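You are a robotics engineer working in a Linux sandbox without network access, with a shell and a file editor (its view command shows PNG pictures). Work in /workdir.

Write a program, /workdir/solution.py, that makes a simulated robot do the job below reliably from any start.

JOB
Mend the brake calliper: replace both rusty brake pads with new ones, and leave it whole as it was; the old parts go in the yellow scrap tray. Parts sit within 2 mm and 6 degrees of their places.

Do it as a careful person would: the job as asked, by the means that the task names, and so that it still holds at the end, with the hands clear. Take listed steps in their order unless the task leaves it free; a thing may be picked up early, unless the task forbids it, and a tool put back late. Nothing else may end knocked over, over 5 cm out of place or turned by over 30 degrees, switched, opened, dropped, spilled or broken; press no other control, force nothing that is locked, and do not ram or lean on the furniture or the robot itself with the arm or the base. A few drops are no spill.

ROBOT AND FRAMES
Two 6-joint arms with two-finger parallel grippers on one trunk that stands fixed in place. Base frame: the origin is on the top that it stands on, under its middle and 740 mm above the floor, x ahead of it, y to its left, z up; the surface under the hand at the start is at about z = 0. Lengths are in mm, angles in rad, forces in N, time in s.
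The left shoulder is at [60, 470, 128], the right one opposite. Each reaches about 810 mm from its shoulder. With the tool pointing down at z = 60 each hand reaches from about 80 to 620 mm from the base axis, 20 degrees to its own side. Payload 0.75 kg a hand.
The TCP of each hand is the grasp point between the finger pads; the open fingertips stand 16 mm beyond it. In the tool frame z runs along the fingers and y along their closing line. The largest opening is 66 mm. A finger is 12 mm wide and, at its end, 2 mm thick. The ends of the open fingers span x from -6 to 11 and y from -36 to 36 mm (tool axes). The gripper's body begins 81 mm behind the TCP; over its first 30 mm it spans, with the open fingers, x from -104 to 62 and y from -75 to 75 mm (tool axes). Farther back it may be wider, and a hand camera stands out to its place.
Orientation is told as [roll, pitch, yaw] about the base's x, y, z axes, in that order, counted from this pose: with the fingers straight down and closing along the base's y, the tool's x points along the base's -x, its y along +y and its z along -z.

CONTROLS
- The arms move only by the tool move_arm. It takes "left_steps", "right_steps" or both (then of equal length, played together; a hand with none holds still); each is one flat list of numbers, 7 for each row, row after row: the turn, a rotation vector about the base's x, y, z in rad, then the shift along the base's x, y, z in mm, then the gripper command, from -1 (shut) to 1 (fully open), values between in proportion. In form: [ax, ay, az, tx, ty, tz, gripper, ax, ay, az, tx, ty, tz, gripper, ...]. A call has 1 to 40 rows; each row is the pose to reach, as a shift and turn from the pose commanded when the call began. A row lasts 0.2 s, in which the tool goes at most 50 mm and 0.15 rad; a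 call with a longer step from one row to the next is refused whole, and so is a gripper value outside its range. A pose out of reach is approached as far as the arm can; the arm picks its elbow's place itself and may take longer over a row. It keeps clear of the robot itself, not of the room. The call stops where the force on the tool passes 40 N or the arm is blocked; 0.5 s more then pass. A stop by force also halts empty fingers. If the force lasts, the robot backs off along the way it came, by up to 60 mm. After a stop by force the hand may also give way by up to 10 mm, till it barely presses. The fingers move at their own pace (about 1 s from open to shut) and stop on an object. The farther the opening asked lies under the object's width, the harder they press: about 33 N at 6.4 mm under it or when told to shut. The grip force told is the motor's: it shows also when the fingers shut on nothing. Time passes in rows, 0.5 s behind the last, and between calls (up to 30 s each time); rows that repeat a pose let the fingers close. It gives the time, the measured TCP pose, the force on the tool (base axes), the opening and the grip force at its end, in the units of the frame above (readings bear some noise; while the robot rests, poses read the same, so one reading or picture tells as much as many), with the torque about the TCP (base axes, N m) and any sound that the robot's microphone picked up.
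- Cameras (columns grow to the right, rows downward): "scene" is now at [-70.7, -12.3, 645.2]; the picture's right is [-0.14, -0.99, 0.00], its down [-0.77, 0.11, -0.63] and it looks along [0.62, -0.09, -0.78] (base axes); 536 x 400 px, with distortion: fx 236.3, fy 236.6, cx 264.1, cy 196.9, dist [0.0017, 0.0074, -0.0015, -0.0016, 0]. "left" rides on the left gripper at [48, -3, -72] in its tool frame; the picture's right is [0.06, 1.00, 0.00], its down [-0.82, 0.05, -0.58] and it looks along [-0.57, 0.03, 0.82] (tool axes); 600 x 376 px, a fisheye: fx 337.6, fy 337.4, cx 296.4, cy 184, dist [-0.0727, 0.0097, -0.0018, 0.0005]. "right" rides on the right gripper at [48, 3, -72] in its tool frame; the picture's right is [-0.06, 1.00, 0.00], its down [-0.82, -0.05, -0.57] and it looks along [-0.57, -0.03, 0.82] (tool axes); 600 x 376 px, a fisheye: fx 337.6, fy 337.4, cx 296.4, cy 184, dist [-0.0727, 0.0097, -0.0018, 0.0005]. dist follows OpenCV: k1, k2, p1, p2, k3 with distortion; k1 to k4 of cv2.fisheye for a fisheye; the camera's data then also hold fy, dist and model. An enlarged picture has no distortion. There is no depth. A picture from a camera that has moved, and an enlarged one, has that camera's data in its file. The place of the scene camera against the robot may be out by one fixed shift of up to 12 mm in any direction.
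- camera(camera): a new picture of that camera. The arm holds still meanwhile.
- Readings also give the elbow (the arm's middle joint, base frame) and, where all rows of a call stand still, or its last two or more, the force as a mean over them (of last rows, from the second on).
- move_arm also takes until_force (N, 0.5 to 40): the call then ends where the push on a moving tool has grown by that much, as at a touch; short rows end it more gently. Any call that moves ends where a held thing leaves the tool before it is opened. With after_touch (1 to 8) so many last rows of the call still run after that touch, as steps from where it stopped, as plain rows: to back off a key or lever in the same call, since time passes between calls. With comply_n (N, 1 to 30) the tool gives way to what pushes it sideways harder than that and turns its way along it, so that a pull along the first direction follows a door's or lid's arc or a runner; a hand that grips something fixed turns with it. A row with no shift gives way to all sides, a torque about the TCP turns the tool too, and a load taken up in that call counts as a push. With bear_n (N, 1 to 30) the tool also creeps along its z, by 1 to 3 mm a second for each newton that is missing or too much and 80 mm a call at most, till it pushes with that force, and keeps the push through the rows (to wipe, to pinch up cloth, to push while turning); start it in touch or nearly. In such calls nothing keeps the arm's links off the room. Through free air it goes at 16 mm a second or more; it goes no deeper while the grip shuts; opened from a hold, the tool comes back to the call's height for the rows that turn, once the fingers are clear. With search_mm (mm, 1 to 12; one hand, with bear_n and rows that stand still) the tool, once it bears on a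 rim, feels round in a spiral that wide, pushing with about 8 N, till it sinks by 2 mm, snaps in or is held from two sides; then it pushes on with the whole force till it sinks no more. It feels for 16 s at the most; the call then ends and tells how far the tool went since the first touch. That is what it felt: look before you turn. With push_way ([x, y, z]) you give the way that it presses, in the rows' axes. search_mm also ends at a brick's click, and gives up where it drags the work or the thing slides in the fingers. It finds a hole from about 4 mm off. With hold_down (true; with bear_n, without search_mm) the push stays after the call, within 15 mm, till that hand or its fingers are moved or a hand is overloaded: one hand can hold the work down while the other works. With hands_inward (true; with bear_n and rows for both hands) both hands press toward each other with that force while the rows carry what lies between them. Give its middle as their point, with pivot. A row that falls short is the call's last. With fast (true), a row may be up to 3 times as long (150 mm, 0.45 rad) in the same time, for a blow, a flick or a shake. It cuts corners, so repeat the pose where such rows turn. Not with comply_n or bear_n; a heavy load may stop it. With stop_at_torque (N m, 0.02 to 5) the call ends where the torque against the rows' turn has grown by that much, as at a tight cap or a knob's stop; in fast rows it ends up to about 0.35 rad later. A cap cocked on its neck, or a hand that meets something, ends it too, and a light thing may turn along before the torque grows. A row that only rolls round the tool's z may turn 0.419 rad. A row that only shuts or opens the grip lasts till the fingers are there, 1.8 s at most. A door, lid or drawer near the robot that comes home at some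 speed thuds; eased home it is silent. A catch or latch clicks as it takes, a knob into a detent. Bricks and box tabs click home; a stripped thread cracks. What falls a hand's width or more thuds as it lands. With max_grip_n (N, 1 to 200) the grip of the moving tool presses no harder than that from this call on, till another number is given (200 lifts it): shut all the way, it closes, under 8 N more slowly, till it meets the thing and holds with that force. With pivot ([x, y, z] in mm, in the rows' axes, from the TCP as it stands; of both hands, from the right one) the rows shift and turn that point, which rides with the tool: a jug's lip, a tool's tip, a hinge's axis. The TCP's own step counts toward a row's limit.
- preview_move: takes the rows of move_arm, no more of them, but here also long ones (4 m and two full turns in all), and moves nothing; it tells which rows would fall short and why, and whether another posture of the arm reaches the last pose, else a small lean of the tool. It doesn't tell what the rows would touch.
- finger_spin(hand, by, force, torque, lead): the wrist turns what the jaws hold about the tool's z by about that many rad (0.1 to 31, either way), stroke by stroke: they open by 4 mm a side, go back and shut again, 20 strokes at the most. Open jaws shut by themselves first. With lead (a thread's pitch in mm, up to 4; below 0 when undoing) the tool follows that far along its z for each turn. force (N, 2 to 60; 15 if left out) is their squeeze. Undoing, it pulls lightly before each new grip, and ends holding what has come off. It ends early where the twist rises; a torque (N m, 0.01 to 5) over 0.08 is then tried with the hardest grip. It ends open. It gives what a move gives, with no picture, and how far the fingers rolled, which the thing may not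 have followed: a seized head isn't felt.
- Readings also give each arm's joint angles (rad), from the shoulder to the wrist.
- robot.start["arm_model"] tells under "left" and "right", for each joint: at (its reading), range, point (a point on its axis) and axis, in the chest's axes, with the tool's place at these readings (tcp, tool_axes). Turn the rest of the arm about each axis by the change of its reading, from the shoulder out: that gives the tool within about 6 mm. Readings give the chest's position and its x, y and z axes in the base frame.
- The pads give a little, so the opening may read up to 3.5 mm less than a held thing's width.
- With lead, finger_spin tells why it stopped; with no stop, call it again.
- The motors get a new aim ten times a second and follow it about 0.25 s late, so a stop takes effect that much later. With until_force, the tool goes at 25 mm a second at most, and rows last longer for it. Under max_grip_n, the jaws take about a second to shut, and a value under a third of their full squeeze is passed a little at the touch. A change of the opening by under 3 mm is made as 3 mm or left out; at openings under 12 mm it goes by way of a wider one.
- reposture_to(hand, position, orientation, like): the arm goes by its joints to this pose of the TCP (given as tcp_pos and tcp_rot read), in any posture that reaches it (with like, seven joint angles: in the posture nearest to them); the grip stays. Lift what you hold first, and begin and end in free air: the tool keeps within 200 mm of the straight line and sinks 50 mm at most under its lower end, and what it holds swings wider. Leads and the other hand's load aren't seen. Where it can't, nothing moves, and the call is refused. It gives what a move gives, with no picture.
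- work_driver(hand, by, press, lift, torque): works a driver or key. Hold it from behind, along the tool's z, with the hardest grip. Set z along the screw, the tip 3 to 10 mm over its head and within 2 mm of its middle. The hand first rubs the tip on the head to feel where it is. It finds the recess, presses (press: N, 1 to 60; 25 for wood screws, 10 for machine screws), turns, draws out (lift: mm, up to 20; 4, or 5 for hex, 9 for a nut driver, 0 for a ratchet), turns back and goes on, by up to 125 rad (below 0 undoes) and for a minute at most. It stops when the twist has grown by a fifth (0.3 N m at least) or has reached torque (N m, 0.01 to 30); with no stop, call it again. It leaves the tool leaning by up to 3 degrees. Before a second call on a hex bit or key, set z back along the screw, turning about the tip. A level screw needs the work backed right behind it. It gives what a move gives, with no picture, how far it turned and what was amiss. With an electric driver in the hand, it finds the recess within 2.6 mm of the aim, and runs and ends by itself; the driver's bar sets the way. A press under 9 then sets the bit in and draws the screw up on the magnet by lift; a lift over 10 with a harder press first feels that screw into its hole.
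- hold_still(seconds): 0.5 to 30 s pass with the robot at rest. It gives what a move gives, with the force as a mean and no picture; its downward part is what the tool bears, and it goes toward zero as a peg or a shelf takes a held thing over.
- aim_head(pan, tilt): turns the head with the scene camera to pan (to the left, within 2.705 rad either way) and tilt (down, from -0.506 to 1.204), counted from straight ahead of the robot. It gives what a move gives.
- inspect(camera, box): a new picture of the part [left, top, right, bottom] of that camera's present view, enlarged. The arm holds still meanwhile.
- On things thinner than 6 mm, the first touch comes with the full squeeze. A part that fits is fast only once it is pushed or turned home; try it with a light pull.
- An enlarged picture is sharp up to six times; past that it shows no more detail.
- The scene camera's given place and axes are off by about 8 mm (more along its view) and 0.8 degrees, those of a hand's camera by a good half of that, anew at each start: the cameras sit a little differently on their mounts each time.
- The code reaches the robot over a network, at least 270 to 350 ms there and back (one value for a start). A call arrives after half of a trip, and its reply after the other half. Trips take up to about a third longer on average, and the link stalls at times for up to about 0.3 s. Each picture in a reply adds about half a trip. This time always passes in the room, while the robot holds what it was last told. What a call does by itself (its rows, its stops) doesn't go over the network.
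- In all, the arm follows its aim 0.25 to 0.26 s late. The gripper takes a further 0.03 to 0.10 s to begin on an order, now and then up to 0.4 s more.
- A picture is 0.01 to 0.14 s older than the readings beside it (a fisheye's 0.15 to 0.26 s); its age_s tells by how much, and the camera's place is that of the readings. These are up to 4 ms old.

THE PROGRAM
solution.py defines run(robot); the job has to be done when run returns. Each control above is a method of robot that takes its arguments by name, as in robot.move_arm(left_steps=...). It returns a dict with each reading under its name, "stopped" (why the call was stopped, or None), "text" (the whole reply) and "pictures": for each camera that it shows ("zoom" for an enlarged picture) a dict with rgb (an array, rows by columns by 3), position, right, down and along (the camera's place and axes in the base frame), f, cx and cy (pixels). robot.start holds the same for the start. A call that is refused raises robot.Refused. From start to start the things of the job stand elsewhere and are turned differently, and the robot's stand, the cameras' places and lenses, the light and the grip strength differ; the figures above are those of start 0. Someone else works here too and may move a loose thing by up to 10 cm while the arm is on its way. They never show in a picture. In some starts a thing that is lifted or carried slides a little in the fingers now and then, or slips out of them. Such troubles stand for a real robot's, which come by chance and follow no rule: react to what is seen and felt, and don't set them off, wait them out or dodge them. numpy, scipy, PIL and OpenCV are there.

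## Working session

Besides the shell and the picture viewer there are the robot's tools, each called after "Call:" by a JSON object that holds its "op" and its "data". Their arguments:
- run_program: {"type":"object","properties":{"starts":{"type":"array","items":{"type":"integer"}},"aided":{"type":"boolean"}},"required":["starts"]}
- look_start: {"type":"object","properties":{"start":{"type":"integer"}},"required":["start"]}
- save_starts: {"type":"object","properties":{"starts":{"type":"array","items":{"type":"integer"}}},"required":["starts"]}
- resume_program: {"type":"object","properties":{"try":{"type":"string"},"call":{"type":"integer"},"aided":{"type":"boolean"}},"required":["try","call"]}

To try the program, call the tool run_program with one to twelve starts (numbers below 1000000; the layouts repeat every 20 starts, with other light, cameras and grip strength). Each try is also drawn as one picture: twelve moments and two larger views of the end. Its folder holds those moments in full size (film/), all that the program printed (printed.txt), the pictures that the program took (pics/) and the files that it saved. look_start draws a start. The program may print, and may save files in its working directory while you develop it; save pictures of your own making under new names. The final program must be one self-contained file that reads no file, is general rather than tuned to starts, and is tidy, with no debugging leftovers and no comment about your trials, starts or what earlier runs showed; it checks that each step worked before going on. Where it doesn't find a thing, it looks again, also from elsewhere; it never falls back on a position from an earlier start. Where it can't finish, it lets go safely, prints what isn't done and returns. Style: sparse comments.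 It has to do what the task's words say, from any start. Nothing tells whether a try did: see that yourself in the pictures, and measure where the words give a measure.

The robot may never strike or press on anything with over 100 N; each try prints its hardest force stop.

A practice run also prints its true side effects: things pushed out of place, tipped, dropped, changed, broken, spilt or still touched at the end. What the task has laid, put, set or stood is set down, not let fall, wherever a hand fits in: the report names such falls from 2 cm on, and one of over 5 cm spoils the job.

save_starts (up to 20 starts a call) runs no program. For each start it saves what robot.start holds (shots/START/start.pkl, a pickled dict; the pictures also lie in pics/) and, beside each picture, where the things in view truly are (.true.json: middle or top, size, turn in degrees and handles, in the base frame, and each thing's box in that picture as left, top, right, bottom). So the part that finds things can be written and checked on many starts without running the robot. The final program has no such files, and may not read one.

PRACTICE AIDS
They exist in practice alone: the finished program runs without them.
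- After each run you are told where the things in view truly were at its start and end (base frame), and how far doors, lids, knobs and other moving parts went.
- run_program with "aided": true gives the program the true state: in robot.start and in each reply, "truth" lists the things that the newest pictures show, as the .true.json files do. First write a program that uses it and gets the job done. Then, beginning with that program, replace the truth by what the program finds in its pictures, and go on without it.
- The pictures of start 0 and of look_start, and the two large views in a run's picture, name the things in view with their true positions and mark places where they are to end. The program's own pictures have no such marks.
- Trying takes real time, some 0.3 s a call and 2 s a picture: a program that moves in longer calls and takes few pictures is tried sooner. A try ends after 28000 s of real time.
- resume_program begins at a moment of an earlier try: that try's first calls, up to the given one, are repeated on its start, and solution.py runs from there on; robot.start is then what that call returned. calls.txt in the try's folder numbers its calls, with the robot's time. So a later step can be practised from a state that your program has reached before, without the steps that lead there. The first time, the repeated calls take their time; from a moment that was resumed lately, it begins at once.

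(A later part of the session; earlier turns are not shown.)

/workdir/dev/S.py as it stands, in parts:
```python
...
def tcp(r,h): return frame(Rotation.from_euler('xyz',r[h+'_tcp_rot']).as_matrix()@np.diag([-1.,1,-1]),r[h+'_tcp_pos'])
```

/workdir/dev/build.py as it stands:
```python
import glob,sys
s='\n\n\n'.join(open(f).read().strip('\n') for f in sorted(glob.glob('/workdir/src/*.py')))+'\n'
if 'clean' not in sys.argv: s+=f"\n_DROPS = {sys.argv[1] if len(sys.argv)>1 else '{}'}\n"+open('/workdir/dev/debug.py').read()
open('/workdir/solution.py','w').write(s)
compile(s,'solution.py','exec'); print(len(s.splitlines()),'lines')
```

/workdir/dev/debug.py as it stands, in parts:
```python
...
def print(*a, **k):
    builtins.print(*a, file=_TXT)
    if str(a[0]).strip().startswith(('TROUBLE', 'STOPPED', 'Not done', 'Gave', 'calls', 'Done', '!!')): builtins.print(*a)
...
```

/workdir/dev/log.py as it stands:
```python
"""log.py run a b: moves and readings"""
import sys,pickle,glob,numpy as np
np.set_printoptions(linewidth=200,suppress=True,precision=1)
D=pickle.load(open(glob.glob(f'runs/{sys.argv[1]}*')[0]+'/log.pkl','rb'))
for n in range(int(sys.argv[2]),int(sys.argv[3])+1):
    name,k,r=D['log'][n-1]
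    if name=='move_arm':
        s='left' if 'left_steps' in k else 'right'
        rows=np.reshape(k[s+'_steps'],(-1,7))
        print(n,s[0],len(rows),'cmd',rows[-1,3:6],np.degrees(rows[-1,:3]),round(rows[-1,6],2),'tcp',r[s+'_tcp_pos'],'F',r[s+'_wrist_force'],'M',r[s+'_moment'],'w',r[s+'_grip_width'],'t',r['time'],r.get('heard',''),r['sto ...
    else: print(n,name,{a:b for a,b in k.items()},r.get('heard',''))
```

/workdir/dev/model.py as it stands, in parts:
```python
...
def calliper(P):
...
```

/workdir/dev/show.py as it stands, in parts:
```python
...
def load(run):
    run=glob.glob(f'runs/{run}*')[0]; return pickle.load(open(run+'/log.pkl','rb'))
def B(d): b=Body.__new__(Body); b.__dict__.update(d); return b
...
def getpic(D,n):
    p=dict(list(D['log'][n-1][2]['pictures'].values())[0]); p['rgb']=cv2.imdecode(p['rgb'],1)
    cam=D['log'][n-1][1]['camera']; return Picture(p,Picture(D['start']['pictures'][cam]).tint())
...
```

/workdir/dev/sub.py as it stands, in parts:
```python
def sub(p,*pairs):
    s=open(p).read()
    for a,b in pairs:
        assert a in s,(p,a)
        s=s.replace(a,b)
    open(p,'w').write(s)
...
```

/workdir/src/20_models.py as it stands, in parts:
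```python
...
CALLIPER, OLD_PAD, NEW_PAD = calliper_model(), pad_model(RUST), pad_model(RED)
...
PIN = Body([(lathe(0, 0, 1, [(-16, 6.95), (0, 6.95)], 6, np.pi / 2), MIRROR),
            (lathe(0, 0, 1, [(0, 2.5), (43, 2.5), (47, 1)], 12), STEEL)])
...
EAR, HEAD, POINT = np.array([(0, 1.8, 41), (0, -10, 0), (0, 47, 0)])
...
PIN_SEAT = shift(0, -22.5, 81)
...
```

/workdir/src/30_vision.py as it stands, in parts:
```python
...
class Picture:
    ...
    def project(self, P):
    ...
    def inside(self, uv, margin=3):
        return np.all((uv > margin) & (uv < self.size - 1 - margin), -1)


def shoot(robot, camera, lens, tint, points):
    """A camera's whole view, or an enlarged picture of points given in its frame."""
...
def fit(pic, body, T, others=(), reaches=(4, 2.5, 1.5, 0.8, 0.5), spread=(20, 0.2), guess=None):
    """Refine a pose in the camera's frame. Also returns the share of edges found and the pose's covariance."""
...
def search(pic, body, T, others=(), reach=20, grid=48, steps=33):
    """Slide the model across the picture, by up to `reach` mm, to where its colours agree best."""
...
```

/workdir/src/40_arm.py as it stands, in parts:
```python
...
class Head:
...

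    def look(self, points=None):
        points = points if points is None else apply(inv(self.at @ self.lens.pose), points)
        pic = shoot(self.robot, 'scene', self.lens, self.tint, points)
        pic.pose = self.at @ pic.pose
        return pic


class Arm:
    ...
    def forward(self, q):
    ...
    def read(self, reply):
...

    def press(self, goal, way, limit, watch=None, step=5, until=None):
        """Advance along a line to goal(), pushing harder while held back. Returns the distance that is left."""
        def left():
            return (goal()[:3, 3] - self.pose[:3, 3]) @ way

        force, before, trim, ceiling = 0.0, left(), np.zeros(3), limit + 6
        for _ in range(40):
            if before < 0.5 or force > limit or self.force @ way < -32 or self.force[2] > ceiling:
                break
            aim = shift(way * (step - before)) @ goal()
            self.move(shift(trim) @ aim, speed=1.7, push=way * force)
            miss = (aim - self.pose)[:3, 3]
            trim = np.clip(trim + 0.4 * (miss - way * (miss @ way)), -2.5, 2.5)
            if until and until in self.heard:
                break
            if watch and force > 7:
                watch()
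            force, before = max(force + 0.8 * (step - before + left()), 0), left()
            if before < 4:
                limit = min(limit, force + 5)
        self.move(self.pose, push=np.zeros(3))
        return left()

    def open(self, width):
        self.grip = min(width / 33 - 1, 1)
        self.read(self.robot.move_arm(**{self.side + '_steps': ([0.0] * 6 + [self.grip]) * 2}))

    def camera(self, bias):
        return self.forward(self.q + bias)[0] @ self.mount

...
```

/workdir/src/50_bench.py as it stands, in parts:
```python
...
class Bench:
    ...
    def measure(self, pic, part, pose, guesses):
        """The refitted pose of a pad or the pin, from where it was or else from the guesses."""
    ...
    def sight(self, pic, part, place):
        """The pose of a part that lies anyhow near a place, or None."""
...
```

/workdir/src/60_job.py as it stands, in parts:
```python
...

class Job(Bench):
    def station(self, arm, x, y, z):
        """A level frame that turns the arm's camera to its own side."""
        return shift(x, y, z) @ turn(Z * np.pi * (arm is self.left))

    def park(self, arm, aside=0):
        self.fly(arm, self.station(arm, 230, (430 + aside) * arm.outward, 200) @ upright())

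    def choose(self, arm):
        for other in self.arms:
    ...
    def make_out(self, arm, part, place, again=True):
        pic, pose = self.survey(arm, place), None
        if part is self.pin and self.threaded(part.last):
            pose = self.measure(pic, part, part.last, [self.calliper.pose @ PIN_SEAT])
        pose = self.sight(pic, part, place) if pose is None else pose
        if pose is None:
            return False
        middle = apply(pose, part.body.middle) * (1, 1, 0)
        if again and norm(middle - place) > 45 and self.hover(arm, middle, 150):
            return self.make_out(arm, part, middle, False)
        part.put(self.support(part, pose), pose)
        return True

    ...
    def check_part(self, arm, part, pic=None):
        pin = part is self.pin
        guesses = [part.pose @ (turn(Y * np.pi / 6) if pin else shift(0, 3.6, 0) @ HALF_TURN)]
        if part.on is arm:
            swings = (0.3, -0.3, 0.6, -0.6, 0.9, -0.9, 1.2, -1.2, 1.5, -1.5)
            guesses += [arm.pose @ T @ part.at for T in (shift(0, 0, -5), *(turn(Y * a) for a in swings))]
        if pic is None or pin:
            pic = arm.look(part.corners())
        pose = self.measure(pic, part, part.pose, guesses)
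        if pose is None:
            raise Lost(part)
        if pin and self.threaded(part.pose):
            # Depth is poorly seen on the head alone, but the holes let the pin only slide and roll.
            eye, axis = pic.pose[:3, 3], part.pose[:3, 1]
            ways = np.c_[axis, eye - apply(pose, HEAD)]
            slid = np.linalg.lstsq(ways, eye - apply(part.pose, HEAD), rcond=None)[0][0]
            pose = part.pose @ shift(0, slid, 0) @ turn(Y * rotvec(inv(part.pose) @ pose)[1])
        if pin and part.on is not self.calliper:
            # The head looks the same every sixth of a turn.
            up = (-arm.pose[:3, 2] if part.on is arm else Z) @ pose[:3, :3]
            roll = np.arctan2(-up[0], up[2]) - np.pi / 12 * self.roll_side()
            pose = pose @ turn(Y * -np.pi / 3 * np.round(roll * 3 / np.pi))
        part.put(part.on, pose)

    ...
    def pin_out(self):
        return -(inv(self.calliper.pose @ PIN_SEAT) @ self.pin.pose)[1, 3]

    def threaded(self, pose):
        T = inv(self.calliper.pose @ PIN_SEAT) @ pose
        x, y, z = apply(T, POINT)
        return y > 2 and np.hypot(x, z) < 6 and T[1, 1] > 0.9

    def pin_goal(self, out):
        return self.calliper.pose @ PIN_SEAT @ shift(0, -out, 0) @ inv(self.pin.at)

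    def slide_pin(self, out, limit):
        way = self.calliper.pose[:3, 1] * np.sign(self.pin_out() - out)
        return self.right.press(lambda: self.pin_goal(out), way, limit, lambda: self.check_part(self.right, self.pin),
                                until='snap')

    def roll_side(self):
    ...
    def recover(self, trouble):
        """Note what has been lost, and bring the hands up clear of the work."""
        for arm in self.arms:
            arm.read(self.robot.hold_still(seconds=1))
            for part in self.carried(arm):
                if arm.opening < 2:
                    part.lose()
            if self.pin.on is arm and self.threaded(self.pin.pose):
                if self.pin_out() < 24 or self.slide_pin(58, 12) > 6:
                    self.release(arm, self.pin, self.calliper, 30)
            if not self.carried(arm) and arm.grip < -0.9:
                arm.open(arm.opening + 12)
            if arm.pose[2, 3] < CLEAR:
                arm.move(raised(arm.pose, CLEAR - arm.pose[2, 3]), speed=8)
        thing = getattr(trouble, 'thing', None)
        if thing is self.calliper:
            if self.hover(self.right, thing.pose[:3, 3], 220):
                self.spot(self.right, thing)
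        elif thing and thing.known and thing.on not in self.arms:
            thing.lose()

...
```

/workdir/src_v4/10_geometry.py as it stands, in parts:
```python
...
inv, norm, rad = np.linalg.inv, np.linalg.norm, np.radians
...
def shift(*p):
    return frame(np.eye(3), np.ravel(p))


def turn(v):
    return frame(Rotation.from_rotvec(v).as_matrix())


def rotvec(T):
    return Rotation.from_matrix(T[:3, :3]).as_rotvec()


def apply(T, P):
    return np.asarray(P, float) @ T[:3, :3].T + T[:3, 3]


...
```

View /tmp/m.png

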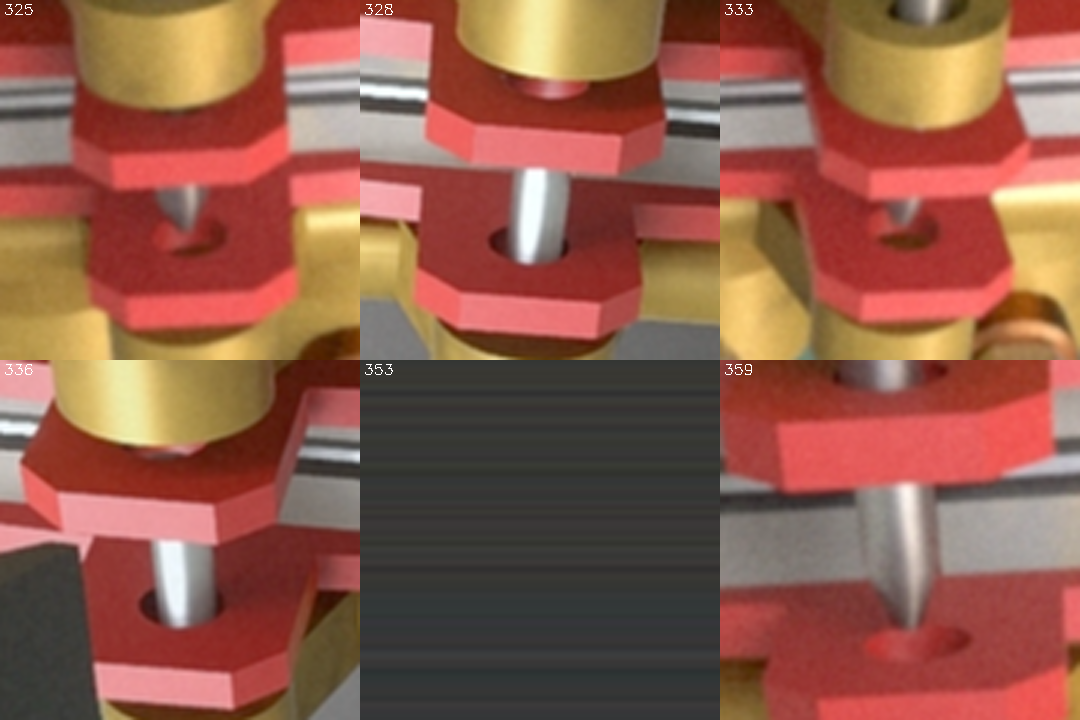

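```bash
cd /workdir && cat > /tmp/st.py <<'E'
import glob,re,numpy as np
def vec(s): return np.array([float(x) for x in s.split()])
for f in sorted(glob.glob('runs/02[3-8]*/log.txt')):
    L=open(f).read().split('== fit_pin')
    if len(L)<2: continue
    out=None; rows=[]
    for l in L[-1].splitlines() if len(L)==2 else L[1].splitlines():
        m=re.search(r'pad pin .* at \[([^\]]*)\] \[([^\]]*)\] in hand \[([^\]]*)\]',l)
        if m:
            p=vec(m[1]); out=-22.5-p[1]; hand=vec(m[3]); pz=p[2]; px=p[0]
        m=re.search(r'push \[([^\]]*)\] went \[([^\]]*)\] err \[([^\]]*)\] F \[([^\]]*)\]',l)
        if m and out is not None:
            w=vec(m[2]); out-=w[1]; rows.append((out,vec(m[1])[1],w[1],vec(m[4])[1]))
    print(f.split('/')[1][1:].replace('_start',':'),' '.join(f'{o:.0f}/{p:.0f}' for o,p,w,F in rows if o<34 and p>0.01))
E
python3 /tmp/st.py
```

```text
23:3 
23:46 
23:51 
24:11 
24:16 
24:44 
25:16 
25:51 
26:60 33/1 28/1 23/2 20/4 19/6 18/9 14/12 9/14 3/12 -1/13
26:62 26/1 22/3 20/4 19/6 18/9 16/13 12/15 6/16 1/16 -2/15
26:63 
26:65 32/1 27/1 24/4 21/6 20/7 19/10 18/13 16/17 9/17 8/22 3/20 -0/20
26:67 32/2 27/2 23/4 21/5 20/7 18/10 16/13 12/15 7/16 2/16 -2/16
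26:70 24/1 21/3 20/5 19/8 19/11 18/15 16/18 11/22 6/25 2/20 2/22 -3/1 -3/4 -3/8 -3/12 -4/16 -6/19 -7/22 -7/25
26:72 30/0 26/2 22/4 20/6 19/8 18/11 16/14 14/17 9/20 2/19 -2/18
26:73 31/0 25/0 21/2 19/3 18/6 15/9 12/11 7/12 2/12 -1/12
26:74 32/0 24/1 21/1 19/3 18/5 16/9 12/11 9/13 4/13 -2/13
26:76 33/1 29/2 22/2 20/3 19/5 18/8 14/12 10/13 6/14 0/14 -1/14
26:78 32/1 27/2 24/5 21/6 19/8 19/11 18/14 17/18 16/22 12/25 4/26 1/24 2/24 -4/1 -4/3 -4/7 -5/11 -6/15 -6/18 -7/21 -7/25
27:63 31/0 25/1 22/3 20/4 19/7 19/10 16/14 12/16 8/16 3/17 -1/17
27:67 24/2 20/4 19/5 18/8 17/11 18/15 17/19 12/23 4/23 -1/20
27:69 23/1 20/3 19/4 19/8 18/11 16/15 10/17 2/16 -1/14
27:70 31/0 27/1 24/4 21/5 20/7 20/11 19/14 15/18 12/19 7/20 1/21 -1/20
27:72 32/1 27/1 23/3 22/4 21/8 19/11 16/13 10/15 5/14 0/14 -2/14
27:83 33/0 29/1 27/3 23/6 21/8 19/10 18/13 18/16 14/20 10/21 4/21 -1/20
27:96 33/1 28/1 22/2 20/3 19/6 18/9 15/12 11/13 7/14 3/15 -0/16
28:100 26/3 26/6 20/9 19/9 19/12 15/15 12/17 5/18 -0/16
28:102 29/2 26/3 22/6 19/7 16/9 13/10 11/12 7/14 1/16
28:104 22/0 21/2 20/5 19/8 16/11 13/13 7/14 1/14 -0/13
28:105 27/2 24/4 21/6 20/8 19/10 19/14 18/18 16/22 10/25 6/28 4/23 -0/4 -0/8 -1/12 -1/16 -3/19 -7/21 -7/23
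28:107 30/0 27/2 24/5 20/7 20/8 19/11 18/15 16/18 12/23
28:111 24/2 21/4 19/5 19/8 18/11 16/14 13/18 8/18 1/19 -2/18
28:112 33/2 28/1 24/4 21/5 19/7 16/10 13/11 7/12 2/12 -1/12
28:63 32/2 25/1 22/2 20/4 19/6 18/10 16/13 13/15 9/17 4/18 -1/18
28:72 30/3 27/2 23/5 20/6 19/8 18/11 18/14 15/18 10/20 4/20 -2/18
28:91 32/2 27/1 23/4 21/5 20/7 18/10 15/13 11/14 7/15 3/16 -1/16
```

```bash
cd /workdir && cat > /tmp/st.py <<'E'
import glob,re,numpy as np,pickle
def vec(s): return np.array([float(x) for x in s.split()])
for f in sorted(glob.glob('runs/02[6-8]*/log.txt')):
    txt=open(f).read()
    D=pickle.load(open(f.replace('txt','pkl'),'rb'))
    g=[r['right_grip_force'] for n,k,r in D['log'] if 'right_grip_force' in r and 11<r['right_grip_width']<14 and r['right_grip_force']>5]
    res=[]
    for key,end in (('== remove_pin','== scrap'),('== fit_pin','== withdraw')):
        if key not in txt: continue
        part=txt.split(key)[1].split('==')[0]
        hands=[];P=[];F=[]
        for l in part.splitlines():
            m=re.search(r'pad pin .* at \[([^\]]*)\] \[([^\]]*)\] in hand \[([^\]]*)\]',l)
            if m: hands.append(vec(m[3])[1])
            m=re.search(r'push \[([^\]]*)\] went \[([^\]]*)\] err \[([^\]]*)\] F \[([^\]]*)\]',l)
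            if m: P.append(abs(vec(m[1])[1])); F.append(abs(vec(m[4])[1]))
        if hands and P: res.append(f'push {max(P):4.0f} F {max(F):4.0f} hand {hands[0]:5.1f} [{min(hands):5.1f} {max(hands):5.1f}]')
    print(f.split('/')[1][1:].replace('_start',':').ljust(7),f'grip {np.median(g):.0f}' if g else '',' | '.join(res))
E
python3 /tmp/st.py; awk '/== remove_pin/{f=1} /== scrap/{f=0} f' runs/028_start107/log.txt | cut -c1-200 | sed -n 8,40p
```

```text
26:60   grip 33 push   11 F   17 hand   9.4 [  8.4  10.1] | push   14 F   19 hand  12.7 [ 11.6  12.7]
26:62   grip 33 push   11 F   21 hand  10.5 [ 10.0  12.1] | push   16 F   25 hand  10.3 [  9.7  10.3]
26:63    push   14 F   21 hand  11.0 [  9.4  11.6]
26:65   grip 33 push   17 F   22 hand  10.6 [  8.3  12.1] | push   22 F   24 hand  12.1 [  8.1  14.2]
26:67   grip 33 push   12 F   20 hand  10.9 [ 10.3  12.4] | push   16 F   23 hand  10.6 [ 10.1  10.9]
26:69    push   12 F   24 hand   9.2 [  7.8  10.5]
26:70   grip 30 push   20 F   25 hand  10.8 [  9.8  12.5] | push   25 F   38 hand  11.9 [  4.1  12.1]
26:72   grip 29 push   16 F   20 hand  11.1 [ 10.4  12.4] | push   20 F   31 hand  10.0 [  6.0  10.5]
26:73   grip 33 push   10 F   18 hand  10.1 [  9.0  10.8] | push   12 F   23 hand  11.4 [ 10.6  11.5]
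26:74   grip 33 push   11 F   21 hand  11.0 [ 11.0  12.5] | push   13 F   24 hand  10.3 [  9.9  10.9]
26:76   grip 33 push    9 F   18 hand  10.4 [ 10.1  11.9] | push   14 F   25 hand  11.7 [ 11.3  12.1]
26:78   grip 33 push   13 F   22 hand  10.2 [ 10.2  12.5] | push   26 F   34 hand  11.0 [  4.6  11.2]
27:63   grip 33 push   15 F   21 hand  11.3 [ 10.6  13.2] | push   17 F   25 hand  10.9 [ 10.2  11.0]
27:67   grip 33 push   14 F   20 hand  11.1 [  9.6  12.6] | push   23 F   28 hand  11.2 [ 10.0  11.5]
27:69   grip 31 push   11 F   23 hand   9.8 [  9.6  10.8] | push   17 F   31 hand  11.2 [ 10.5  11.6]
27:70   grip 30 push   19 F   24 hand  10.0 [  9.2  11.9] | push   21 F   27 hand  10.9 [  9.1  11.3]
27:72   grip 29 push   14 F   19 hand  10.4 [ 10.0  11.3] | push   15 F   28 hand  10.2 [  9.9  11.0]
27:83   grip 33 push   18 F   21 hand   9.9 [  9.7  11.7] | push   21 F   25 hand  11.0 [ 10.0  11.0]
27:91    
27:96   grip 33 push   12 F   19 hand  10.8 [ 10.2  11.5] | push   16 F   23 hand  11.6 [ 10.7  11.7]
28:100  grip 33 push   15 F   22 hand  11.4 [ 11.3  12.8] | push   18 F   23 hand  11.3 [  8.9  11.3]
28:102  grip 33 push   10 F   20 hand  11.4 [ 10.1  12.0] | push   16 F   22 hand  11.2 [  9.8  11.5]
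28:104  grip 33 push   14 F   20 hand  10.2 [ 10.2  11.8] | push   14 F   30 hand  11.7 [ 10.6  11.7]
28:105  grip 33 push   18 F   23 hand  10.6 [  8.2  12.2] | push   28 F   35 hand  10.7 [  1.5  11.2]
28:107  grip 33 push   20 F   26 hand  10.3 [ -3.4  12.1] | push   23 F   27 hand  11.2 [  0.7  11.4]
28:111  grip 33 push   13 F   23 hand   9.5 [  9.1  10.4] | push   19 F   30 hand  11.0 [  8.3  11.1]
28:112  grip 33 push    9 F   19 hand   9.4 [  5.2  10.1] | push   12 F   23 hand  10.9 [ 10.9  11.6]
28:63   grip 33 push   14 F   21 hand  10.2 [ 10.2  11.8] | push   18 F   25 hand  10.5 [ 10.0  10.7]
28:72   grip 29 push   15 F   21 hand  10.3 [ 10.3  11.3] | push   20 F   26 hand  10.9 [ 10.4  11.0]
28:91   grip 32 push   17 F   23 hand  10.0 [  8.4  11.4] | push   16 F   28 hand  10.6 [  9.9  10.6]
 33 r calliper True 0.64 tip [ -0.6 -32.   75. ] F [ 2.5  7.6 -1.3] w 25.1
   34 pad pin 0.78 0.77 0.79 at [  0.  -22.2  81. ] [ 0.   0.4 -0. ]
 42 r calliper True 0.64 tip [  0.9 -32.   76.9] F [-2.2 -3.7 -0.3] w 25.1
   43 pad pin 0.78 0.76 0.78 at [  0.  -22.3  81. ] [-0.   0.4 -0. ]
 45 r calliper True 0.67 tip [ -0.  -32.3  77. ] F [-0.8 -2.9 -0.7] w 10.9
   46 pad pin 0.91 0.84 0.91 at [ -0.2 -22.5  81.1] [0.  0.1 0. ] in hand [-0.2 10.3  2.4] [-10.    0.3   0.1]
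     47 push [ 0. -0.  0.] went [-0.4 -0.1 -0.3] err [-0.7  4.9 -0.1] F [ 7.2 16.1 -2.6] w 10.8
     48 push [ 0.1 -4.   0. ] went [-0.2 -0.1 -0.1] err [-1.1  4.9 -0.3] F [ 3.  12.9 -5.2] w 10.8
     49 push [ 0.1 -7.9  0. ] went [-0.1 -0.   0.1] err [-1.5  5.  -0.3] F [ 3.1 17.9 -5.6] w 10.8
   50 pad pin 0.94 0.67 0.93 at [ -0.8 -23.   81.1] [ 1.   0.1 -0.1] in hand [-0.2 10.   2.4] [-10.    0.2   0.1]
     51 push [  0.2 -11.6   0. ] went [-0.2 -0.3  0.2] err [-2.   4.7 -0.1] F [ 0.7 18.2 -1.3] w 10.8
   52 pad pin 0.92 0.92 0.93 at [ -1.  -23.2  81.3] [ 1.   0.1 -0.2] in hand [-0.2 10.2  2.4] [-10.    0.1   0.1]
     53 push [  0.3 -15.5   0. ] went [-0.1 -2.2  0.3] err [-2.5  2.8  0.3] F [-1.3 17.6  0.9] w 10.8
   54 pad pin 0.91 0.91 0.91 at [ -1.1 -25.5  81.5] [ 0.7  0.7 -0.4] in hand [-0.2 10.   2.4] [-10.    0.1   0.1]
     55 push [  0.3 -17.6   0. ] went [ 0.3 -3.   0.3] err [-2.7  1.9  0.8] F [ 2.6 26.1  0. ] w 10.8
   56 pad pin 0.90 0.90 0.89 at [ -0.9 -29.3  81.8] [ 0.4  0.8 -0.2] in hand [-0.2  9.2  2.6] [-10.    0.2   0.1]
     57 push [  0.3 -18.6   0. ] went [-0.1 -4.7  0. ] err [-3.3  0.2  1.1] F [ 2.9 25.5 -0.4] w 10.8
   58 pad pin 0.90 0.90 0.90 at [ -1.1 -33.4  81.8] [ 0.3  1.2 -0.2] in hand [-0.2  9.7  2.5] [-10.    0.4   0.1]
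     59 push [  0.3 -19.3   0. ] went [ 0.2 -4.1  0.1] err [-3.6  0.8  1.5] F [ 1.4 25.9  0.4] w 10.8
   60 pad pin 0.88 0.88 0.89 at [ -0.9 -37.8  81.9] [ 0.2  1.4 -0.5] in hand [-0.2  9.5  2.5] [-10.    0.6   0. ]
     61 push [  0.3 -19.8   0. ] went [ 0.2 -5.3  0.1] err [-3.5 -0.4  2. ] F [ 0.9 22.5  1. ] w 10.8
   62 pad pin 0.22 0.25 0.22 0.78 at [ -0.9 -56.1  82. ] [ 0.1  0.2 -0.2] in hand [-0.1 -3.4  4.8] [-10.   -0.4   0.1]
     63 push [ 0.2 -9.1  0. ] went [  2.4 -14.4  -4.5] err [-1.2 -9.4 -2.1] F [0.4 7.  2.2] w 11.1
   64 pad pin 0.32 0.33 0.30 0.81 at [  0.8 -59.3  81.1] [-0.1  1.4  1.3] in hand [-0.7  8.1  6.6] [-8.4  0.1  1.8]
     65 push [  0.2 -10.5   0. ] went [  9.9 -18.7  -2.3] err [  8.6 -13.7  -2.2] F [4.5 8.3 0.3] w 10.9
   66 pad pin 0.75 0.74 0.76 at [ 11.3 -78.7  79.4] [ 0.   0.8 -3.3] in hand [-0.   7.4  7.5] [-6.8  0.  -0.1]
     67 push [0. 0. 0.] went [-0.1  0.9  2.5] err [-0.1  0.9  2.5] F [ 4.1  4.8 -0.7] w 10.8
 68 r calliper True 0.71 tip [ 11.2 -84.   73.5] F [ 4.1  4.8 -0.7] w 10.8
   69 pad pin 0.75 0.76 0.77 at [ 11.5 -76.5  82. ] [ 4.2  0.6 -3.4] in hand [-0.3  8.5  7.5] [-3.1  0.   0.1]
 71 r pin rest True 0.75 tip [ 1.1 -1.7 90. ] F [0.3 1.2 2.3] w 10.8
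   72 pad pin 0.75 0.54 0.75 at [ 1.5 10.4 91. ] [ 2.4  5.1 -1.6] in hand [ 0.1 12.1  0.3] [-1.2 -0.4 -0.6]
 74 r pin rest True 0.88 tip [ -1.7 -23.9  46.5] F [-0.3  1.2  3.2] w 10.8
   75 pad pin 0.86 0.90 0.53 at [ -1.5 -12.2  48.1] [1.3 6.2 0.8] in hand [ 0.1 11.7  1.4] [ 0.2 -0.3  0.3]
```

```bash
cd /workdir && python3 dev/log.py 028_start107 57 70 | cut -c1-200; python3 dev/show.py 028_start107 3 0.6 60,62,64,66,69,72
```

```text
57 r 4 cmd [ 1.5 -4.4 -0.7] [-0.1 -0.1 -0.2] -1.0 tcp [292.8, -57.8, 94.5] F [2.9, 25.5, -0.4] M [0.16, 0.34, 0.06] w 10.8 t 75.8  
58 inspect {'camera': 'right', 'box': [214, 115, 367, 268]} 
59 r 4 cmd [ 0.7 -5.8 -0.6] [-0.1 -0.2 -0.1] -1.0 tcp [293.0, -61.9, 94.6] F [1.4, 25.9, 0.4] M [0.18, 0.32, -0.01] w 10.8 t 78.5  
60 inspect {'camera': 'right', 'box': [214, 116, 367, 268]} 
61 r 4 cmd [ 0.2 -4.9 -0.6] [-0.1 -0.2 -0. ] -1.0 tcp [293.1, -67.2, 94.7] F [0.9, 22.5, 1.0] M [0.21, 0.28, 0.08] w 10.8 t 81.0  
62 inspect {'camera': 'right', 'box': [214, 115, 367, 268]} 
63 r 4 cmd [-12.7  11.6   4.3] [1.9 0.6 1.9] -1.0 tcp [295.8, -81.2, 90.0] F [0.4, 7.0, 2.2] M [-0.14, 0.09, 0.17] w 11.1 t 83.9  
64 inspect {'camera': 'right', 'box': [200, 77, 374, 251]} 
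65 r 4 cmd [ -1.9 -14.1  -2.7] [-1.9 -0.2 -1.8] -1.0 tcp [305.6, -99.6, 87.8] F [4.5, 8.3, 0.3] M [-0.07, 0.11, 0.08] w 10.9 t 86.5  
66 inspect {'camera': 'right', 'box': [212, 116, 373, 276]} 
67 r 1 cmd [-3.2  4.7  4.1] [0.7 0.3 0.4] -1.0 tcp [305.5, -98.8, 90.3] F [4.1, 4.8, -0.7] M [-0.03, -0.08, 0.0] w 10.8 t 88.7  
68 inspect {'camera': 'right', 'box': [138, 0, 514, 376]} 
69 inspect {'camera': 'right', 'box': [207, 115, 371, 279]} 
70 r 11 cmd [ -76.5 -107.7   -1.1] [-4.8  5.7  2.7] -1.0 tcp [227.3, -202.7, 103.7] F [0.3, 1.2, 2.3] M [-0.06, 0.01, -0.08] w 10.8 t 93.3  
```

View /tmp/m.png

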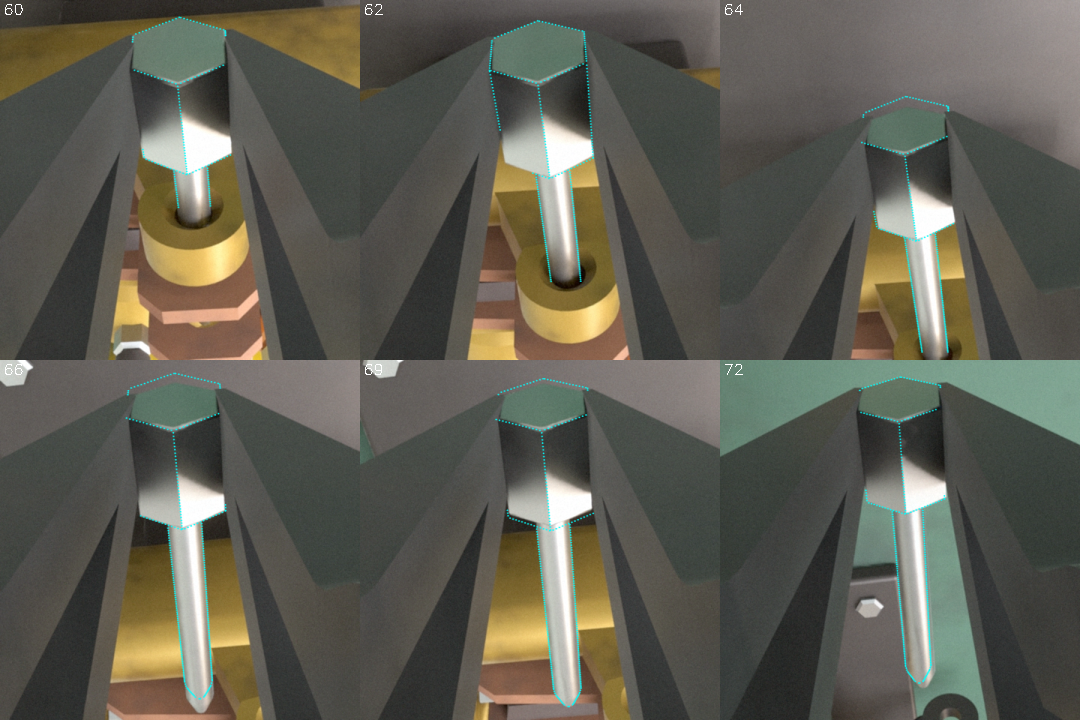

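```bash
cd /workdir && cat > /tmp/st.py <<'E'
import glob,re,numpy as np,pickle
def vec(s): return np.array([float(x) for x in s.split()])
D=pickle.load(open('runs/028_start107/log.pkl','rb'))
print([k for k in D['log'][61][2]])
for n in (60,61,62,63,64,65,66): print(n,D['log'][n-1][0],D['log'][n-1][2].get('right_tcp_pos'),D['log'][n-1][2].get('time'))
for f in sorted(glob.glob('runs/02[7-8]*/log.txt')):
    txt=open(f).read()
    if '== remove_pin' not in txt: continue
    part=txt.split('== remove_pin')[1].split('==')[0]; out=0; rows=[]
    for l in part.splitlines():
        m=re.search(r'push \[([^\]]*)\] went \[([^\]]*)\] err \[([^\]]*)\] F \[([^\]]*)\]',l)
        if m:
            w=vec(m[2]); out-=w[1]; rows.append(f'{out:.0f}/{-vec(m[1])[1]:.0f}'+(f'({w[0]:.0f})' if abs(w[0])>2.5 else ''))
            if out>50: break
    print(f.split('/')[1][1:].replace('_start',':').ljust(7),' '.join(rows))
# drift between a move's reply and the next picture's
import collections
big=[]
for f in sorted(glob.glob('runs/028*/log.pkl')):
    L=pickle.load(open(f,'rb'))['log']
    for k in range(1,len(L)):
        if L[k][0] in('inspect','camera') and L[k][1]['camera']!='scene' and 'right_tcp_pos' in L[k][2]:
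            s=L[k][1]['camera']+'_tcp_pos'; d=np.linalg.norm(np.subtract(L[k][2][s],L[k-1][2][s])); big.append(d)
print(np.percentile(big,[50,90,95,99,100]) if big else None)
E
python3 /tmp/st.py
```

```text
['stopped', 'text', '3.74 times; it has an f, cx and cy of its own', 'pictures']
60 inspect None None
61 move_arm [293.1, -67.2, 94.7] 81.0
62 inspect None None
63 move_arm [295.8, -81.2, 90.0] 83.9
64 inspect None None
65 move_arm [305.6, -99.6, 87.8] 86.5
66 inspect None None
27:63   0/0 0/4 1/8 3/11 6/13 11/15 16/15 28/15 43/10 52/3
27:67   0/0 0/4 1/8 3/12 9/14 14/13 19/13 33/13 42/4 47/1 51/1
27:69   0/0 1/4 4/7 8/9 12/10 17/10 26/11 36/7 44/3 51/0
27:70   0/0 0/4 0/8 0/12 3/16 7/18 11/18 16/19 37/19 49/8 55/2(-4)
27:72   0/0 0/4 1/8 4/11 8/13 13/14 18/13 33/14 44/6 51/1
27:83   0/0 0/4 1/8 3/11 5/14 9/16 13/16 18/17 36/18 49/8(3) 56/2
27:91   
27:96   0/0 1/4 3/7 6/9 10/11 15/12 24/11 35/8 44/4 49/1 55/1
28:100  0/0 0/4 1/8 5/12 8/12 12/14 16/15 34/15(3) 47/6 51/0(-3)
28:102  -0/0 0/4 3/8 7/9 13/10 18/10 30/9 39/3 46/0 51/0
28:104  -0/0 -0/4 2/8 4/11 9/13 14/13 24/14 36/9 46/4(3) 53/0
28:105  0/0 0/4 0/8 1/12 5/15 10/16 14/16 18/17 37/18 46/4 52/1
28:107  0/0 0/4 0/8 0/12 3/16 6/18 10/19 14/19 20/20 34/9 53/10(10)
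28:111  0/0 0/4 1/8 4/11 8/13 15/13 25/12 36/8 48/3(5) 55/0(-7)
28:112  0/0 0/4 5/8 10/8 14/8 18/9 26/6 37/3 44/0 51/0
28:63   0/0 0/4 0/8 4/12 9/13 13/13 18/14 33/14 45/6 50/1
28:72   0/0 0/4 2/8 6/11 8/11 13/14 19/15 35/13 48/4 53/0(-4)
28:91   0/0 0/4 0/8 2/12 4/15 10/17 15/16 26/16 41/12 49/2 54/0(-4)
None
```

```bash
cd /workdir && cat dev/S.py; cat > /tmp/t.py <<'E'
import sys; sys.path.insert(0,'dev')
from show import *
import time
def test(run):
    D=load(run)
    for n,w,pp,oth in D['sights']:
        if w!='pad pin' or D['log'][n-1][1]['camera']=='scene': continue
        oth=[(B(o),U) for o,U in oth]
        cal=[U for o,U in oth if len(o.shape)==len(CALLIPER.shape)]
        if not cal: continue
        pic=getpic(D,n); C=cal[0]
        if not pic.inside(pic.project(apply(C,np.array([0,-40,81.])))): continue
        res=[]; t=time.time()
        for out in (0,14,28,42):
            for roll in (0,np.pi/6):
                g=C@PIN_SEAT@shift(0,-out,0)@turn(Y*roll)
                T=search(pic,PIN,g,oth,12,steps=17)[0]
                T,share,_=fit(pic,PIN,T,oth,(6,4,3,2,1.2,.7,.5),(8,.2))
                res.append((share,out,(inv(C@PIN_SEAT)@T)))
        res.sort(key=lambda r:-r[0])
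        print(run,n,' | '.join(f'{s:.2f} {o} {T[:3,3].round(0)} {apply(T,POINT).round(0)}' for s,o,T in res[:2]),f'{time.time()-t:.1f}s')
        if n>375 and '107' in run: break
np.set_printoptions(suppress=True,precision=1)
for r in sys.argv[1:]: test(r)
E
python3 /tmp/t.py 028_start107; grep -l "make_out.*pad pin" runs/02*/log.txt | head -30
```

```text
import glob,pickle,json,sys,time
for _f in sorted(glob.glob('/workdir/src/*.py')): exec(compile(open(_f).read(),_f,'exec'))
np.set_printoptions(linewidth=200,suppress=True,precision=2)
def loadpic(run,n,kind='zoom'):
    j=json.load(open(f'runs/{run}/pics/{n:03d}_{kind}.json'))
    p={k:(np.array(v,float) if isinstance(v,list) else v) for k,v in j.items()}
    p['rgb']=cv2.imread(f'runs/{run}/pics/{n:03d}_{kind}.png')[...,::-1].copy()
    return p
def draw(pic,scene,scale=1,bodies=None,gamma=1):
    im=cv2.resize((255*(pic.rgb/255.)**gamma).astype(np.uint8),None,fx=scale,fy=scale,interpolation=cv2.INTER_CUBIC)
    for k,(b,T) in enumerate(scene):
        if bodies is not None and k not in bodies: continue
        P=outline(b,T,scene[:k]+scene[k+1:],2500)[0]
        for u,v in (pic.project(apply(T,P))+0.5)*scale-0.5:
            if 0<=u<im.shape[1]-1 and 0<=v<im.shape[0]-1: im[int(round(v)),int(round(u))]=[(0,255,255),(255,0,255),(255,255,0),(0,255,0)][k%4]
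    return im
def tile(ims,cols,out='/tmp/m.png'):
    h=max(i.shape[0] for i in ims);w=max(i.shape[1] for i in ims)
    W=np.zeros((h*((len(ims)+cols-1)//cols),w*cols,3),np.uint8)
    for k,i in enumerate(ims): W[(k//cols)*h:(k//cols)*h+i.shape[0],(k%cols)*w:(k%cols)*w+i.shape[1]]=i
    cv2.imwrite(out,W[...,::-1])
def tcp(r,h): return frame(Rotation.from_euler('xyz',r[h+'_tcp_rot']).as_matrix()@np.diag([-1.,1,-1]),r[h+'_tcp_pos'])
028_start107 325 0.66 14 [ -0. -19.   0.] [-0. 28.  2.] | 0.63 14 [ -0. -19.  -0.] [-0. 28.  1.] 1.3s
028_start107 328 0.87 28 [ -0. -21.  -1.] [ 0. 26. -2.] | 0.87 28 [ -0. -20.  -0.] [ 0. 27. -2.] 1.2s
028_start107 333 0.65 14 [ -1. -18.  -2.] [ 0. 29. -1.] | 0.63 14 [ -1. -18.  -1.] [ 0. 29. -0.] 1.4s
028_start107 336 0.86 14 [  0. -18.   2.] [ 0. 29.  1.] | 0.86 14 [  0. -18.   2.] [ 0. 29.  1.] 1.2s
028_start107 339 0.65 14 [ -0. -20.   1.] [ 0. 27. -0.] | 0.64 28 [ -0. -20.   1.] [ 0. 27.  0.] 1.2s
028_start107 342 0.76 28 [  1. -21.  -2.] [ 1. 26. -4.] | 0.75 14 [  0. -21.  -2.] [ 1. 26. -3.] 1.0s
028_start107 368 0.80 14 [ -0. -18.   2.] [-0. 29.  2.] | 0.79 14 [ -0. -18.   2.] [-0. 29.  2.] 1.1s
028_start107 379 0.64 14 [ -0. -19.  -1.] [-0. 28.  0.] | 0.61 14 [ -0. -19.   0.] [-0. 28.  1.] 1.2s
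runs/021_start3/log.txt
runs/021_start44/log.txt
runs/021_start51/log.txt
runs/022_start12/log.txt
runs/022_start3/log.txt
runs/022_start51/log.txt
runs/023_start3/log.txt
runs/023_start46/log.txt
runs/023_start51/log.txt
runs/025_start16/log.txt
runs/028_start107/log.txt
runs/028_start91/log.txt
```

```bash
cd /workdir && sed -i "s/cal=\[U for o,U in oth if len(o.shape)==len(CALLIPER.shape)\]/cal=[U for o,U in oth if abs(np.ptp(o.corners[:,2])-np.ptp(CALLIPER.corners[:,2]))<2]/" /tmp/t.py; python3 /tmp/t.py 022_start12 022_start3 022_start51 023_start3 023_start46 023_start51 025_start16 2>&1 | tail -40
cat > /tmp/u.py <<'E'
import sys; sys.path.insert(0,'dev')
from show import *
big=[]
for f in sorted(glob.glob('runs/028*/log.pkl')):
    D=pickle.load(open(f,'rb')); L=D['log']; last=D['start']
    M={s:inv(tcp(last,s))@Picture(last['pictures'][s]).pose for s in ('left','right')}
    for k,(n,a,r) in enumerate(L):
        if 'right_tcp_pos' in r: last=r
        elif n in('inspect','camera') and a['camera']!='scene':
            s=a['camera']; p=list(r['pictures'].values())[0]
            d=norm((tcp(last,s)@M[s])[:3,3]-p['position']); big.append(d)
            if d>1: print(f,k+1,round(d,1))
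print(np.percentile(big,[50,90,95,99,100]),len(big))
E
python3 /tmp/u.py
```

```text
022_start12 284 0.05 28 [  0. -38. -10.] [  1.   9. -10.] | 0.03 28 [  2. -36. -10.] [ 1. 11. -9.] 1.2s
022_start12 286 0.01 42 [ -5. -46.  -5.] [-6.  1. -6.] | 0.01 42 [ -5. -46.  -5.] [-5.  1. -6.] 0.6s
022_start3 57 0.14 28 [  4. -39.  -8.] [ 10.   6. -16.] | 0.13 42 [  2. -51.  -4.] [ 8. -4. -5.] 1.2s
022_start3 60 0.17 14 [  1. -21.  -3.] [ 2. 26. -1.] | 0.16 42 [ -2. -32.  -6.] [ 5. 14. -7.] 1.0s
022_start3 73 0.42 42 [ -1. -46.  -4.] [-1.  0. -7.] | 0.38 42 [  1. -49.  -6.] [-0. -2. -9.] 1.2s
022_start3 75 0.14 0 [-15.   9.  10.] [-19.  55.   8.] | 0.14 14 [ -2. -22.  -6.] [-5. 24. -8.] 1.3s
022_start51 377 0.25 28 [ -1. -30. -12.] [-12.  16.  -7.] | 0.20 42 [ -1. -32.  -7.] [-11.  13.  -0.] 1.8s
022_start51 522 0.18 14 [  0. -20.  -6.] [-3. 27. -8.] | 0.14 28 [  0. -31.  -5.] [  4.  15. -13.] 1.5s
023_start3 55 0.06 28 [  1. -38.  -8.] [  2.   9. -14.] | 0.04 28 [  3. -37.  -6.] [  9.   9. -12.] 1.0s
023_start3 266 0.10 0 [12.  2.  7.] [12. 49.  7.] | 0.08 14 [-11. -21.  -8.] [-12.  26. -12.] 1.3s
023_start3 268 0.14 0 [-15.   4.  11.] [-18.  51.  13.] | 0.12 0 [-13.   6.   9.] [-11.  53.  12.] 1.1s
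023_start46 60 0.09 28 [ -3. -33.  -7.] [-2. 14. -9.] | 0.08 28 [ -2. -35.  -6.] [ 1. 12. -9.] 1.2s
023_start51 339 0.08 0 [12.  2.  5.] [12. 49. 10.] | 0.06 14 [  2. -22.  -4.] [ 3. 25. -7.] 1.2s
runs/028_start100/log.pkl 79 1.2
runs/028_start100/log.pkl 106 1.4
runs/028_start100/log.pkl 172 1.6
runs/028_start102/log.pkl 57 1.4
runs/028_start102/log.pkl 69 1.3
runs/028_start102/log.pkl 70 1.3
runs/028_start102/log.pkl 110 1.1
runs/028_start102/log.pkl 112 1.4
runs/028_start102/log.pkl 174 1.1
runs/028_start102/log.pkl 176 1.0
runs/028_start102/log.pkl 227 1.4
runs/028_start104/log.pkl 77 1.3
runs/028_start104/log.pkl 101 1.2
runs/028_start104/log.pkl 113 1.5
runs/028_start104/log.pkl 154 1.6
runs/028_start104/log.pkl 156 1.0
runs/028_start104/log.pkl 213 1.2
runs/028_start105/log.pkl 57 1.2
runs/028_start105/log.pkl 58 1.3
runs/028_start105/log.pkl 63 1.4
runs/028_start105/log.pkl 64 1.4
runs/028_start105/log.pkl 145 1.0
runs/028_start105/log.pkl 158 1.2
runs/028_start105/log.pkl 162 1.1
runs/028_start107/log.pkl 62 10.0
runs/028_start107/log.pkl 71 1.6
runs/028_start107/log.pkl 72 1.6
runs/028_start107/log.pkl 112 1.7
runs/028_start107/log.pkl 171 1.1
runs/028_start107/log.pkl 265 1.2
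runs/028_start107/log.pkl 266 1.2
runs/028_start107/log.pkl 333 1.5
runs/028_start107/log.pkl 345 1.3
runs/028_start107/log.pkl 365 1.3
runs/028_start107/log.pkl 371 1.3
runs/028_start107/log.pkl 387 1.2
runs/028_start107/log.pkl 400 1.2
runs/028_start107/log.pkl 424 1.2
runs/028_start107/log.pkl 448 1.0
runs/028_start107/log.pkl 472 1.5
runs/028_start107/log.pkl 480 1.2
runs/028_start107/log.pkl 483 1.0
runs/028_start107/log.pkl 496 1.2
runs/028_start107/log.pkl 504 1.2
runs/028_start107/log.pkl 516 1.2
runs/028_start107/log.pkl 519 1.3
runs/028_start107/log.pkl 522 1.2
runs/028_start107/log.pkl 530 1.6
runs/028_start107/log.pkl 546 1.3
runs/028_start107/log.pkl 554 1.2
runs/028_start107/log.pkl 566 1.1
runs/028_start107/log.pkl 572 1.3
runs/028_start107/log.pkl 596 1.2
runs/028_start107/log.pkl 598 1.2
runs/028_start107/log.pkl 622 1.4
runs/028_start107/log.pkl 649 1.6
runs/028_start107/log.pkl 652 1.1
runs/028_start107/log.pkl 655 1.0
runs/028_start107/log.pkl 667 1.0
runs/028_start107/log.pkl 673 1.5
runs/028_start107/log.pkl 676 1.5
runs/028_start111/log.pkl 64 1.5
runs/028_start111/log.pkl 65 1.5
runs/028_start111/log.pkl 86 1.4
runs/028_start111/log.pkl 141 1.0
runs/028_start111/log.pkl 143 1.1
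runs/028_start112/log.pkl 2 1.1
runs/028_start112/log.pkl 18 1.3
runs/028_start112/log.pkl 19 1.3
runs/028_start112/log.pkl 45 3.9
runs/028_start112/log.pkl 154 1.2
runs/028_start112/log.pkl 157 1.3
runs/028_start63/log.pkl 111 1.2
runs/028_start63/log.pkl 172 1.3
runs/028_start72/log.pkl 2 1.0
runs/028_start72/log.pkl 67 1.1
runs/028_start72/log.pkl 68 1.1
runs/028_start72/log.pkl 70 1.0
runs/028_start72/log.pkl 71 1.0
runs/028_start72/log.pkl 109 1.1
runs/028_start72/log.pkl 124 2.8
runs/028_start72/log.pkl 242 1.5
runs/028_start91/log.pkl 19 1.1
runs/028_start91/log.pkl 20 1.1
runs/028_start91/log.pkl 68 1.1
runs/028_start91/log.pkl 69 1.1
runs/028_start91/log.pkl 70 1.1
runs/028_start91/log.pkl 106 1.2
runs/028_start91/log.pkl 107 1.2
runs/028_start91/log.pkl 206 1.2
[ 0.45  0.96  1.17  1.55 10.05] 1077
```

```bash
cd /workdir && cp -r src src_v5 && cat > /tmp/e.py <<'E'
import sys; sys.path.insert(0,'dev')
from sub import *
sub('src/40_arm.py',
("""            if until and until in self.heard:
                break
            if watch and force > 7:
                watch()
""","""            if until and until in self.heard or slipping and force > 7 and slipping():
                break
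"""),
("def press(self, goal, way, limit, watch=None, step=5, until=None):","def press(self, goal, way, limit, slipping=None, step=5, until=None):"),
("""    def look(self, points=None):
        points = points if points is None else apply(inv(self.camera(self.bias)), points)
        pic = shoot(self.robot, self.side, self.lens, self.tint, points)
        pic.aim = inv(self.forward(self.q)[0] @ self.stated_mount) @ pic.pose
        pic.pose""","""    def wait(self):
        command = self.q + self.lag
        self.read(self.robot.hold_still(seconds=1))
        self.lag = command - self.q

    def look(self, points=None):
        points = points if points is None else apply(inv(self.camera(self.bias)), points)
        for _ in range(3):
            pic = shoot(self.robot, self.side, self.lens, self.tint, points)
            pic.aim = inv(self.forward(self.q)[0] @ self.stated_mount) @ pic.pose
            if norm(pic.aim[:3, 3]) < 2.5:
                break
            self.wait()  # The hand has crept on since its last reading.
        pic.pose"""),
("""        self.read(self.robot.move_arm(**{self.side + '_steps': ([0.0] * 6 + [self.grip]) * 2}))
""","""        self.read(self.robot.move_arm(**{self.side + '_steps': ([0.0] * 6 + [self.grip]) * 2}))
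"""))
sub('src/60_job.py',
("""        if part is self.pin and self.threaded(part.last):
            pose = self.measure(pic, part, part.last, [self.calliper.pose @ PIN_SEAT])
        pose = self.sight(pic, part, place) if pose is None else pose
""","""        if part is self.pin and norm(place - self.calliper.pose[:3, 3]) < 120:
            seats = [self.calliper.pose @ PIN_SEAT @ shift(0, -out, 0) @ turn(Y * roll)
                     for out in (0, 14, 28, 42) for roll in (0, np.pi / 6)]
            pose = self.measure(pic, part, seats[0], seats)
        if pose is None or not self.threaded(pose):
            pose = self.sight(pic, part, place)
        else:
            pose = self.in_holes(pic, self.calliper.pose @ PIN_SEAT, pose)
"""),
("""            # Depth is poorly seen on the head alone, but the holes let the pin only slide and roll.
            eye, axis = pic.pose[:3, 3], part.pose[:3, 1]
            ways = np.c_[axis, eye - apply(pose, HEAD)]
            slid = np.linalg.lstsq(ways, eye - apply(part.pose, HEAD), rcond=None)[0][0]
            pose = part.pose @ shift(0, slid, 0) @ turn(Y * rotvec(inv(part.pose) @ pose)[1])
""","""            pose = slid(pic, part.pose, pose)
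"""),
("self.in_holes(pic, self.calliper.pose @ PIN_SEAT, pose)","slid(pic, self.calliper.pose @ PIN_SEAT, pose)"),
("""class Job(Bench):
""","""def slid(pic, before, seen):
    \"\"\"The pose of a pin that can only have slid and rolled in its holes: its depth is poorly seen.\"\"\"
    eye = pic.pose[:3, 3]
    ways = np.c_[before[:3, 1], eye - apply(seen, HEAD)]
    along = np.linalg.lstsq(ways, eye - apply(before, HEAD), rcond=None)[0][0]
    return before @ shift(0, along, 0) @ turn(Y * rotvec(inv(before) @ seen)[1])


class Job(Bench):
"""),
("""        way = self.calliper.pose[:3, 1] * np.sign(self.pin_out() - out)
        return self.right.press(lambda: self.pin_goal(out), way, limit, lambda: self.check_part(self.right, self.pin),
                                until='snap')
""","""        def slipping():
            self.check_part(self.right, self.pin)
            return abs(inv(self.pin.at)[1, 3] - gripped) > 4

        way, gripped = self.calliper.pose[:3, 1] * np.sign(self.pin_out() - out), inv(self.pin.at)[1, 3]
        return self.right.press(lambda: self.pin_goal(out), way, limit, slipping, until='snap')
"""),
("arm.read(self.robot.hold_still(seconds=1))","arm.wait()"),
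)
E
python3 /tmp/e.py && python3 dev/build.py && awk 'length>120' src/*.py
```

```text
1550 lines
```

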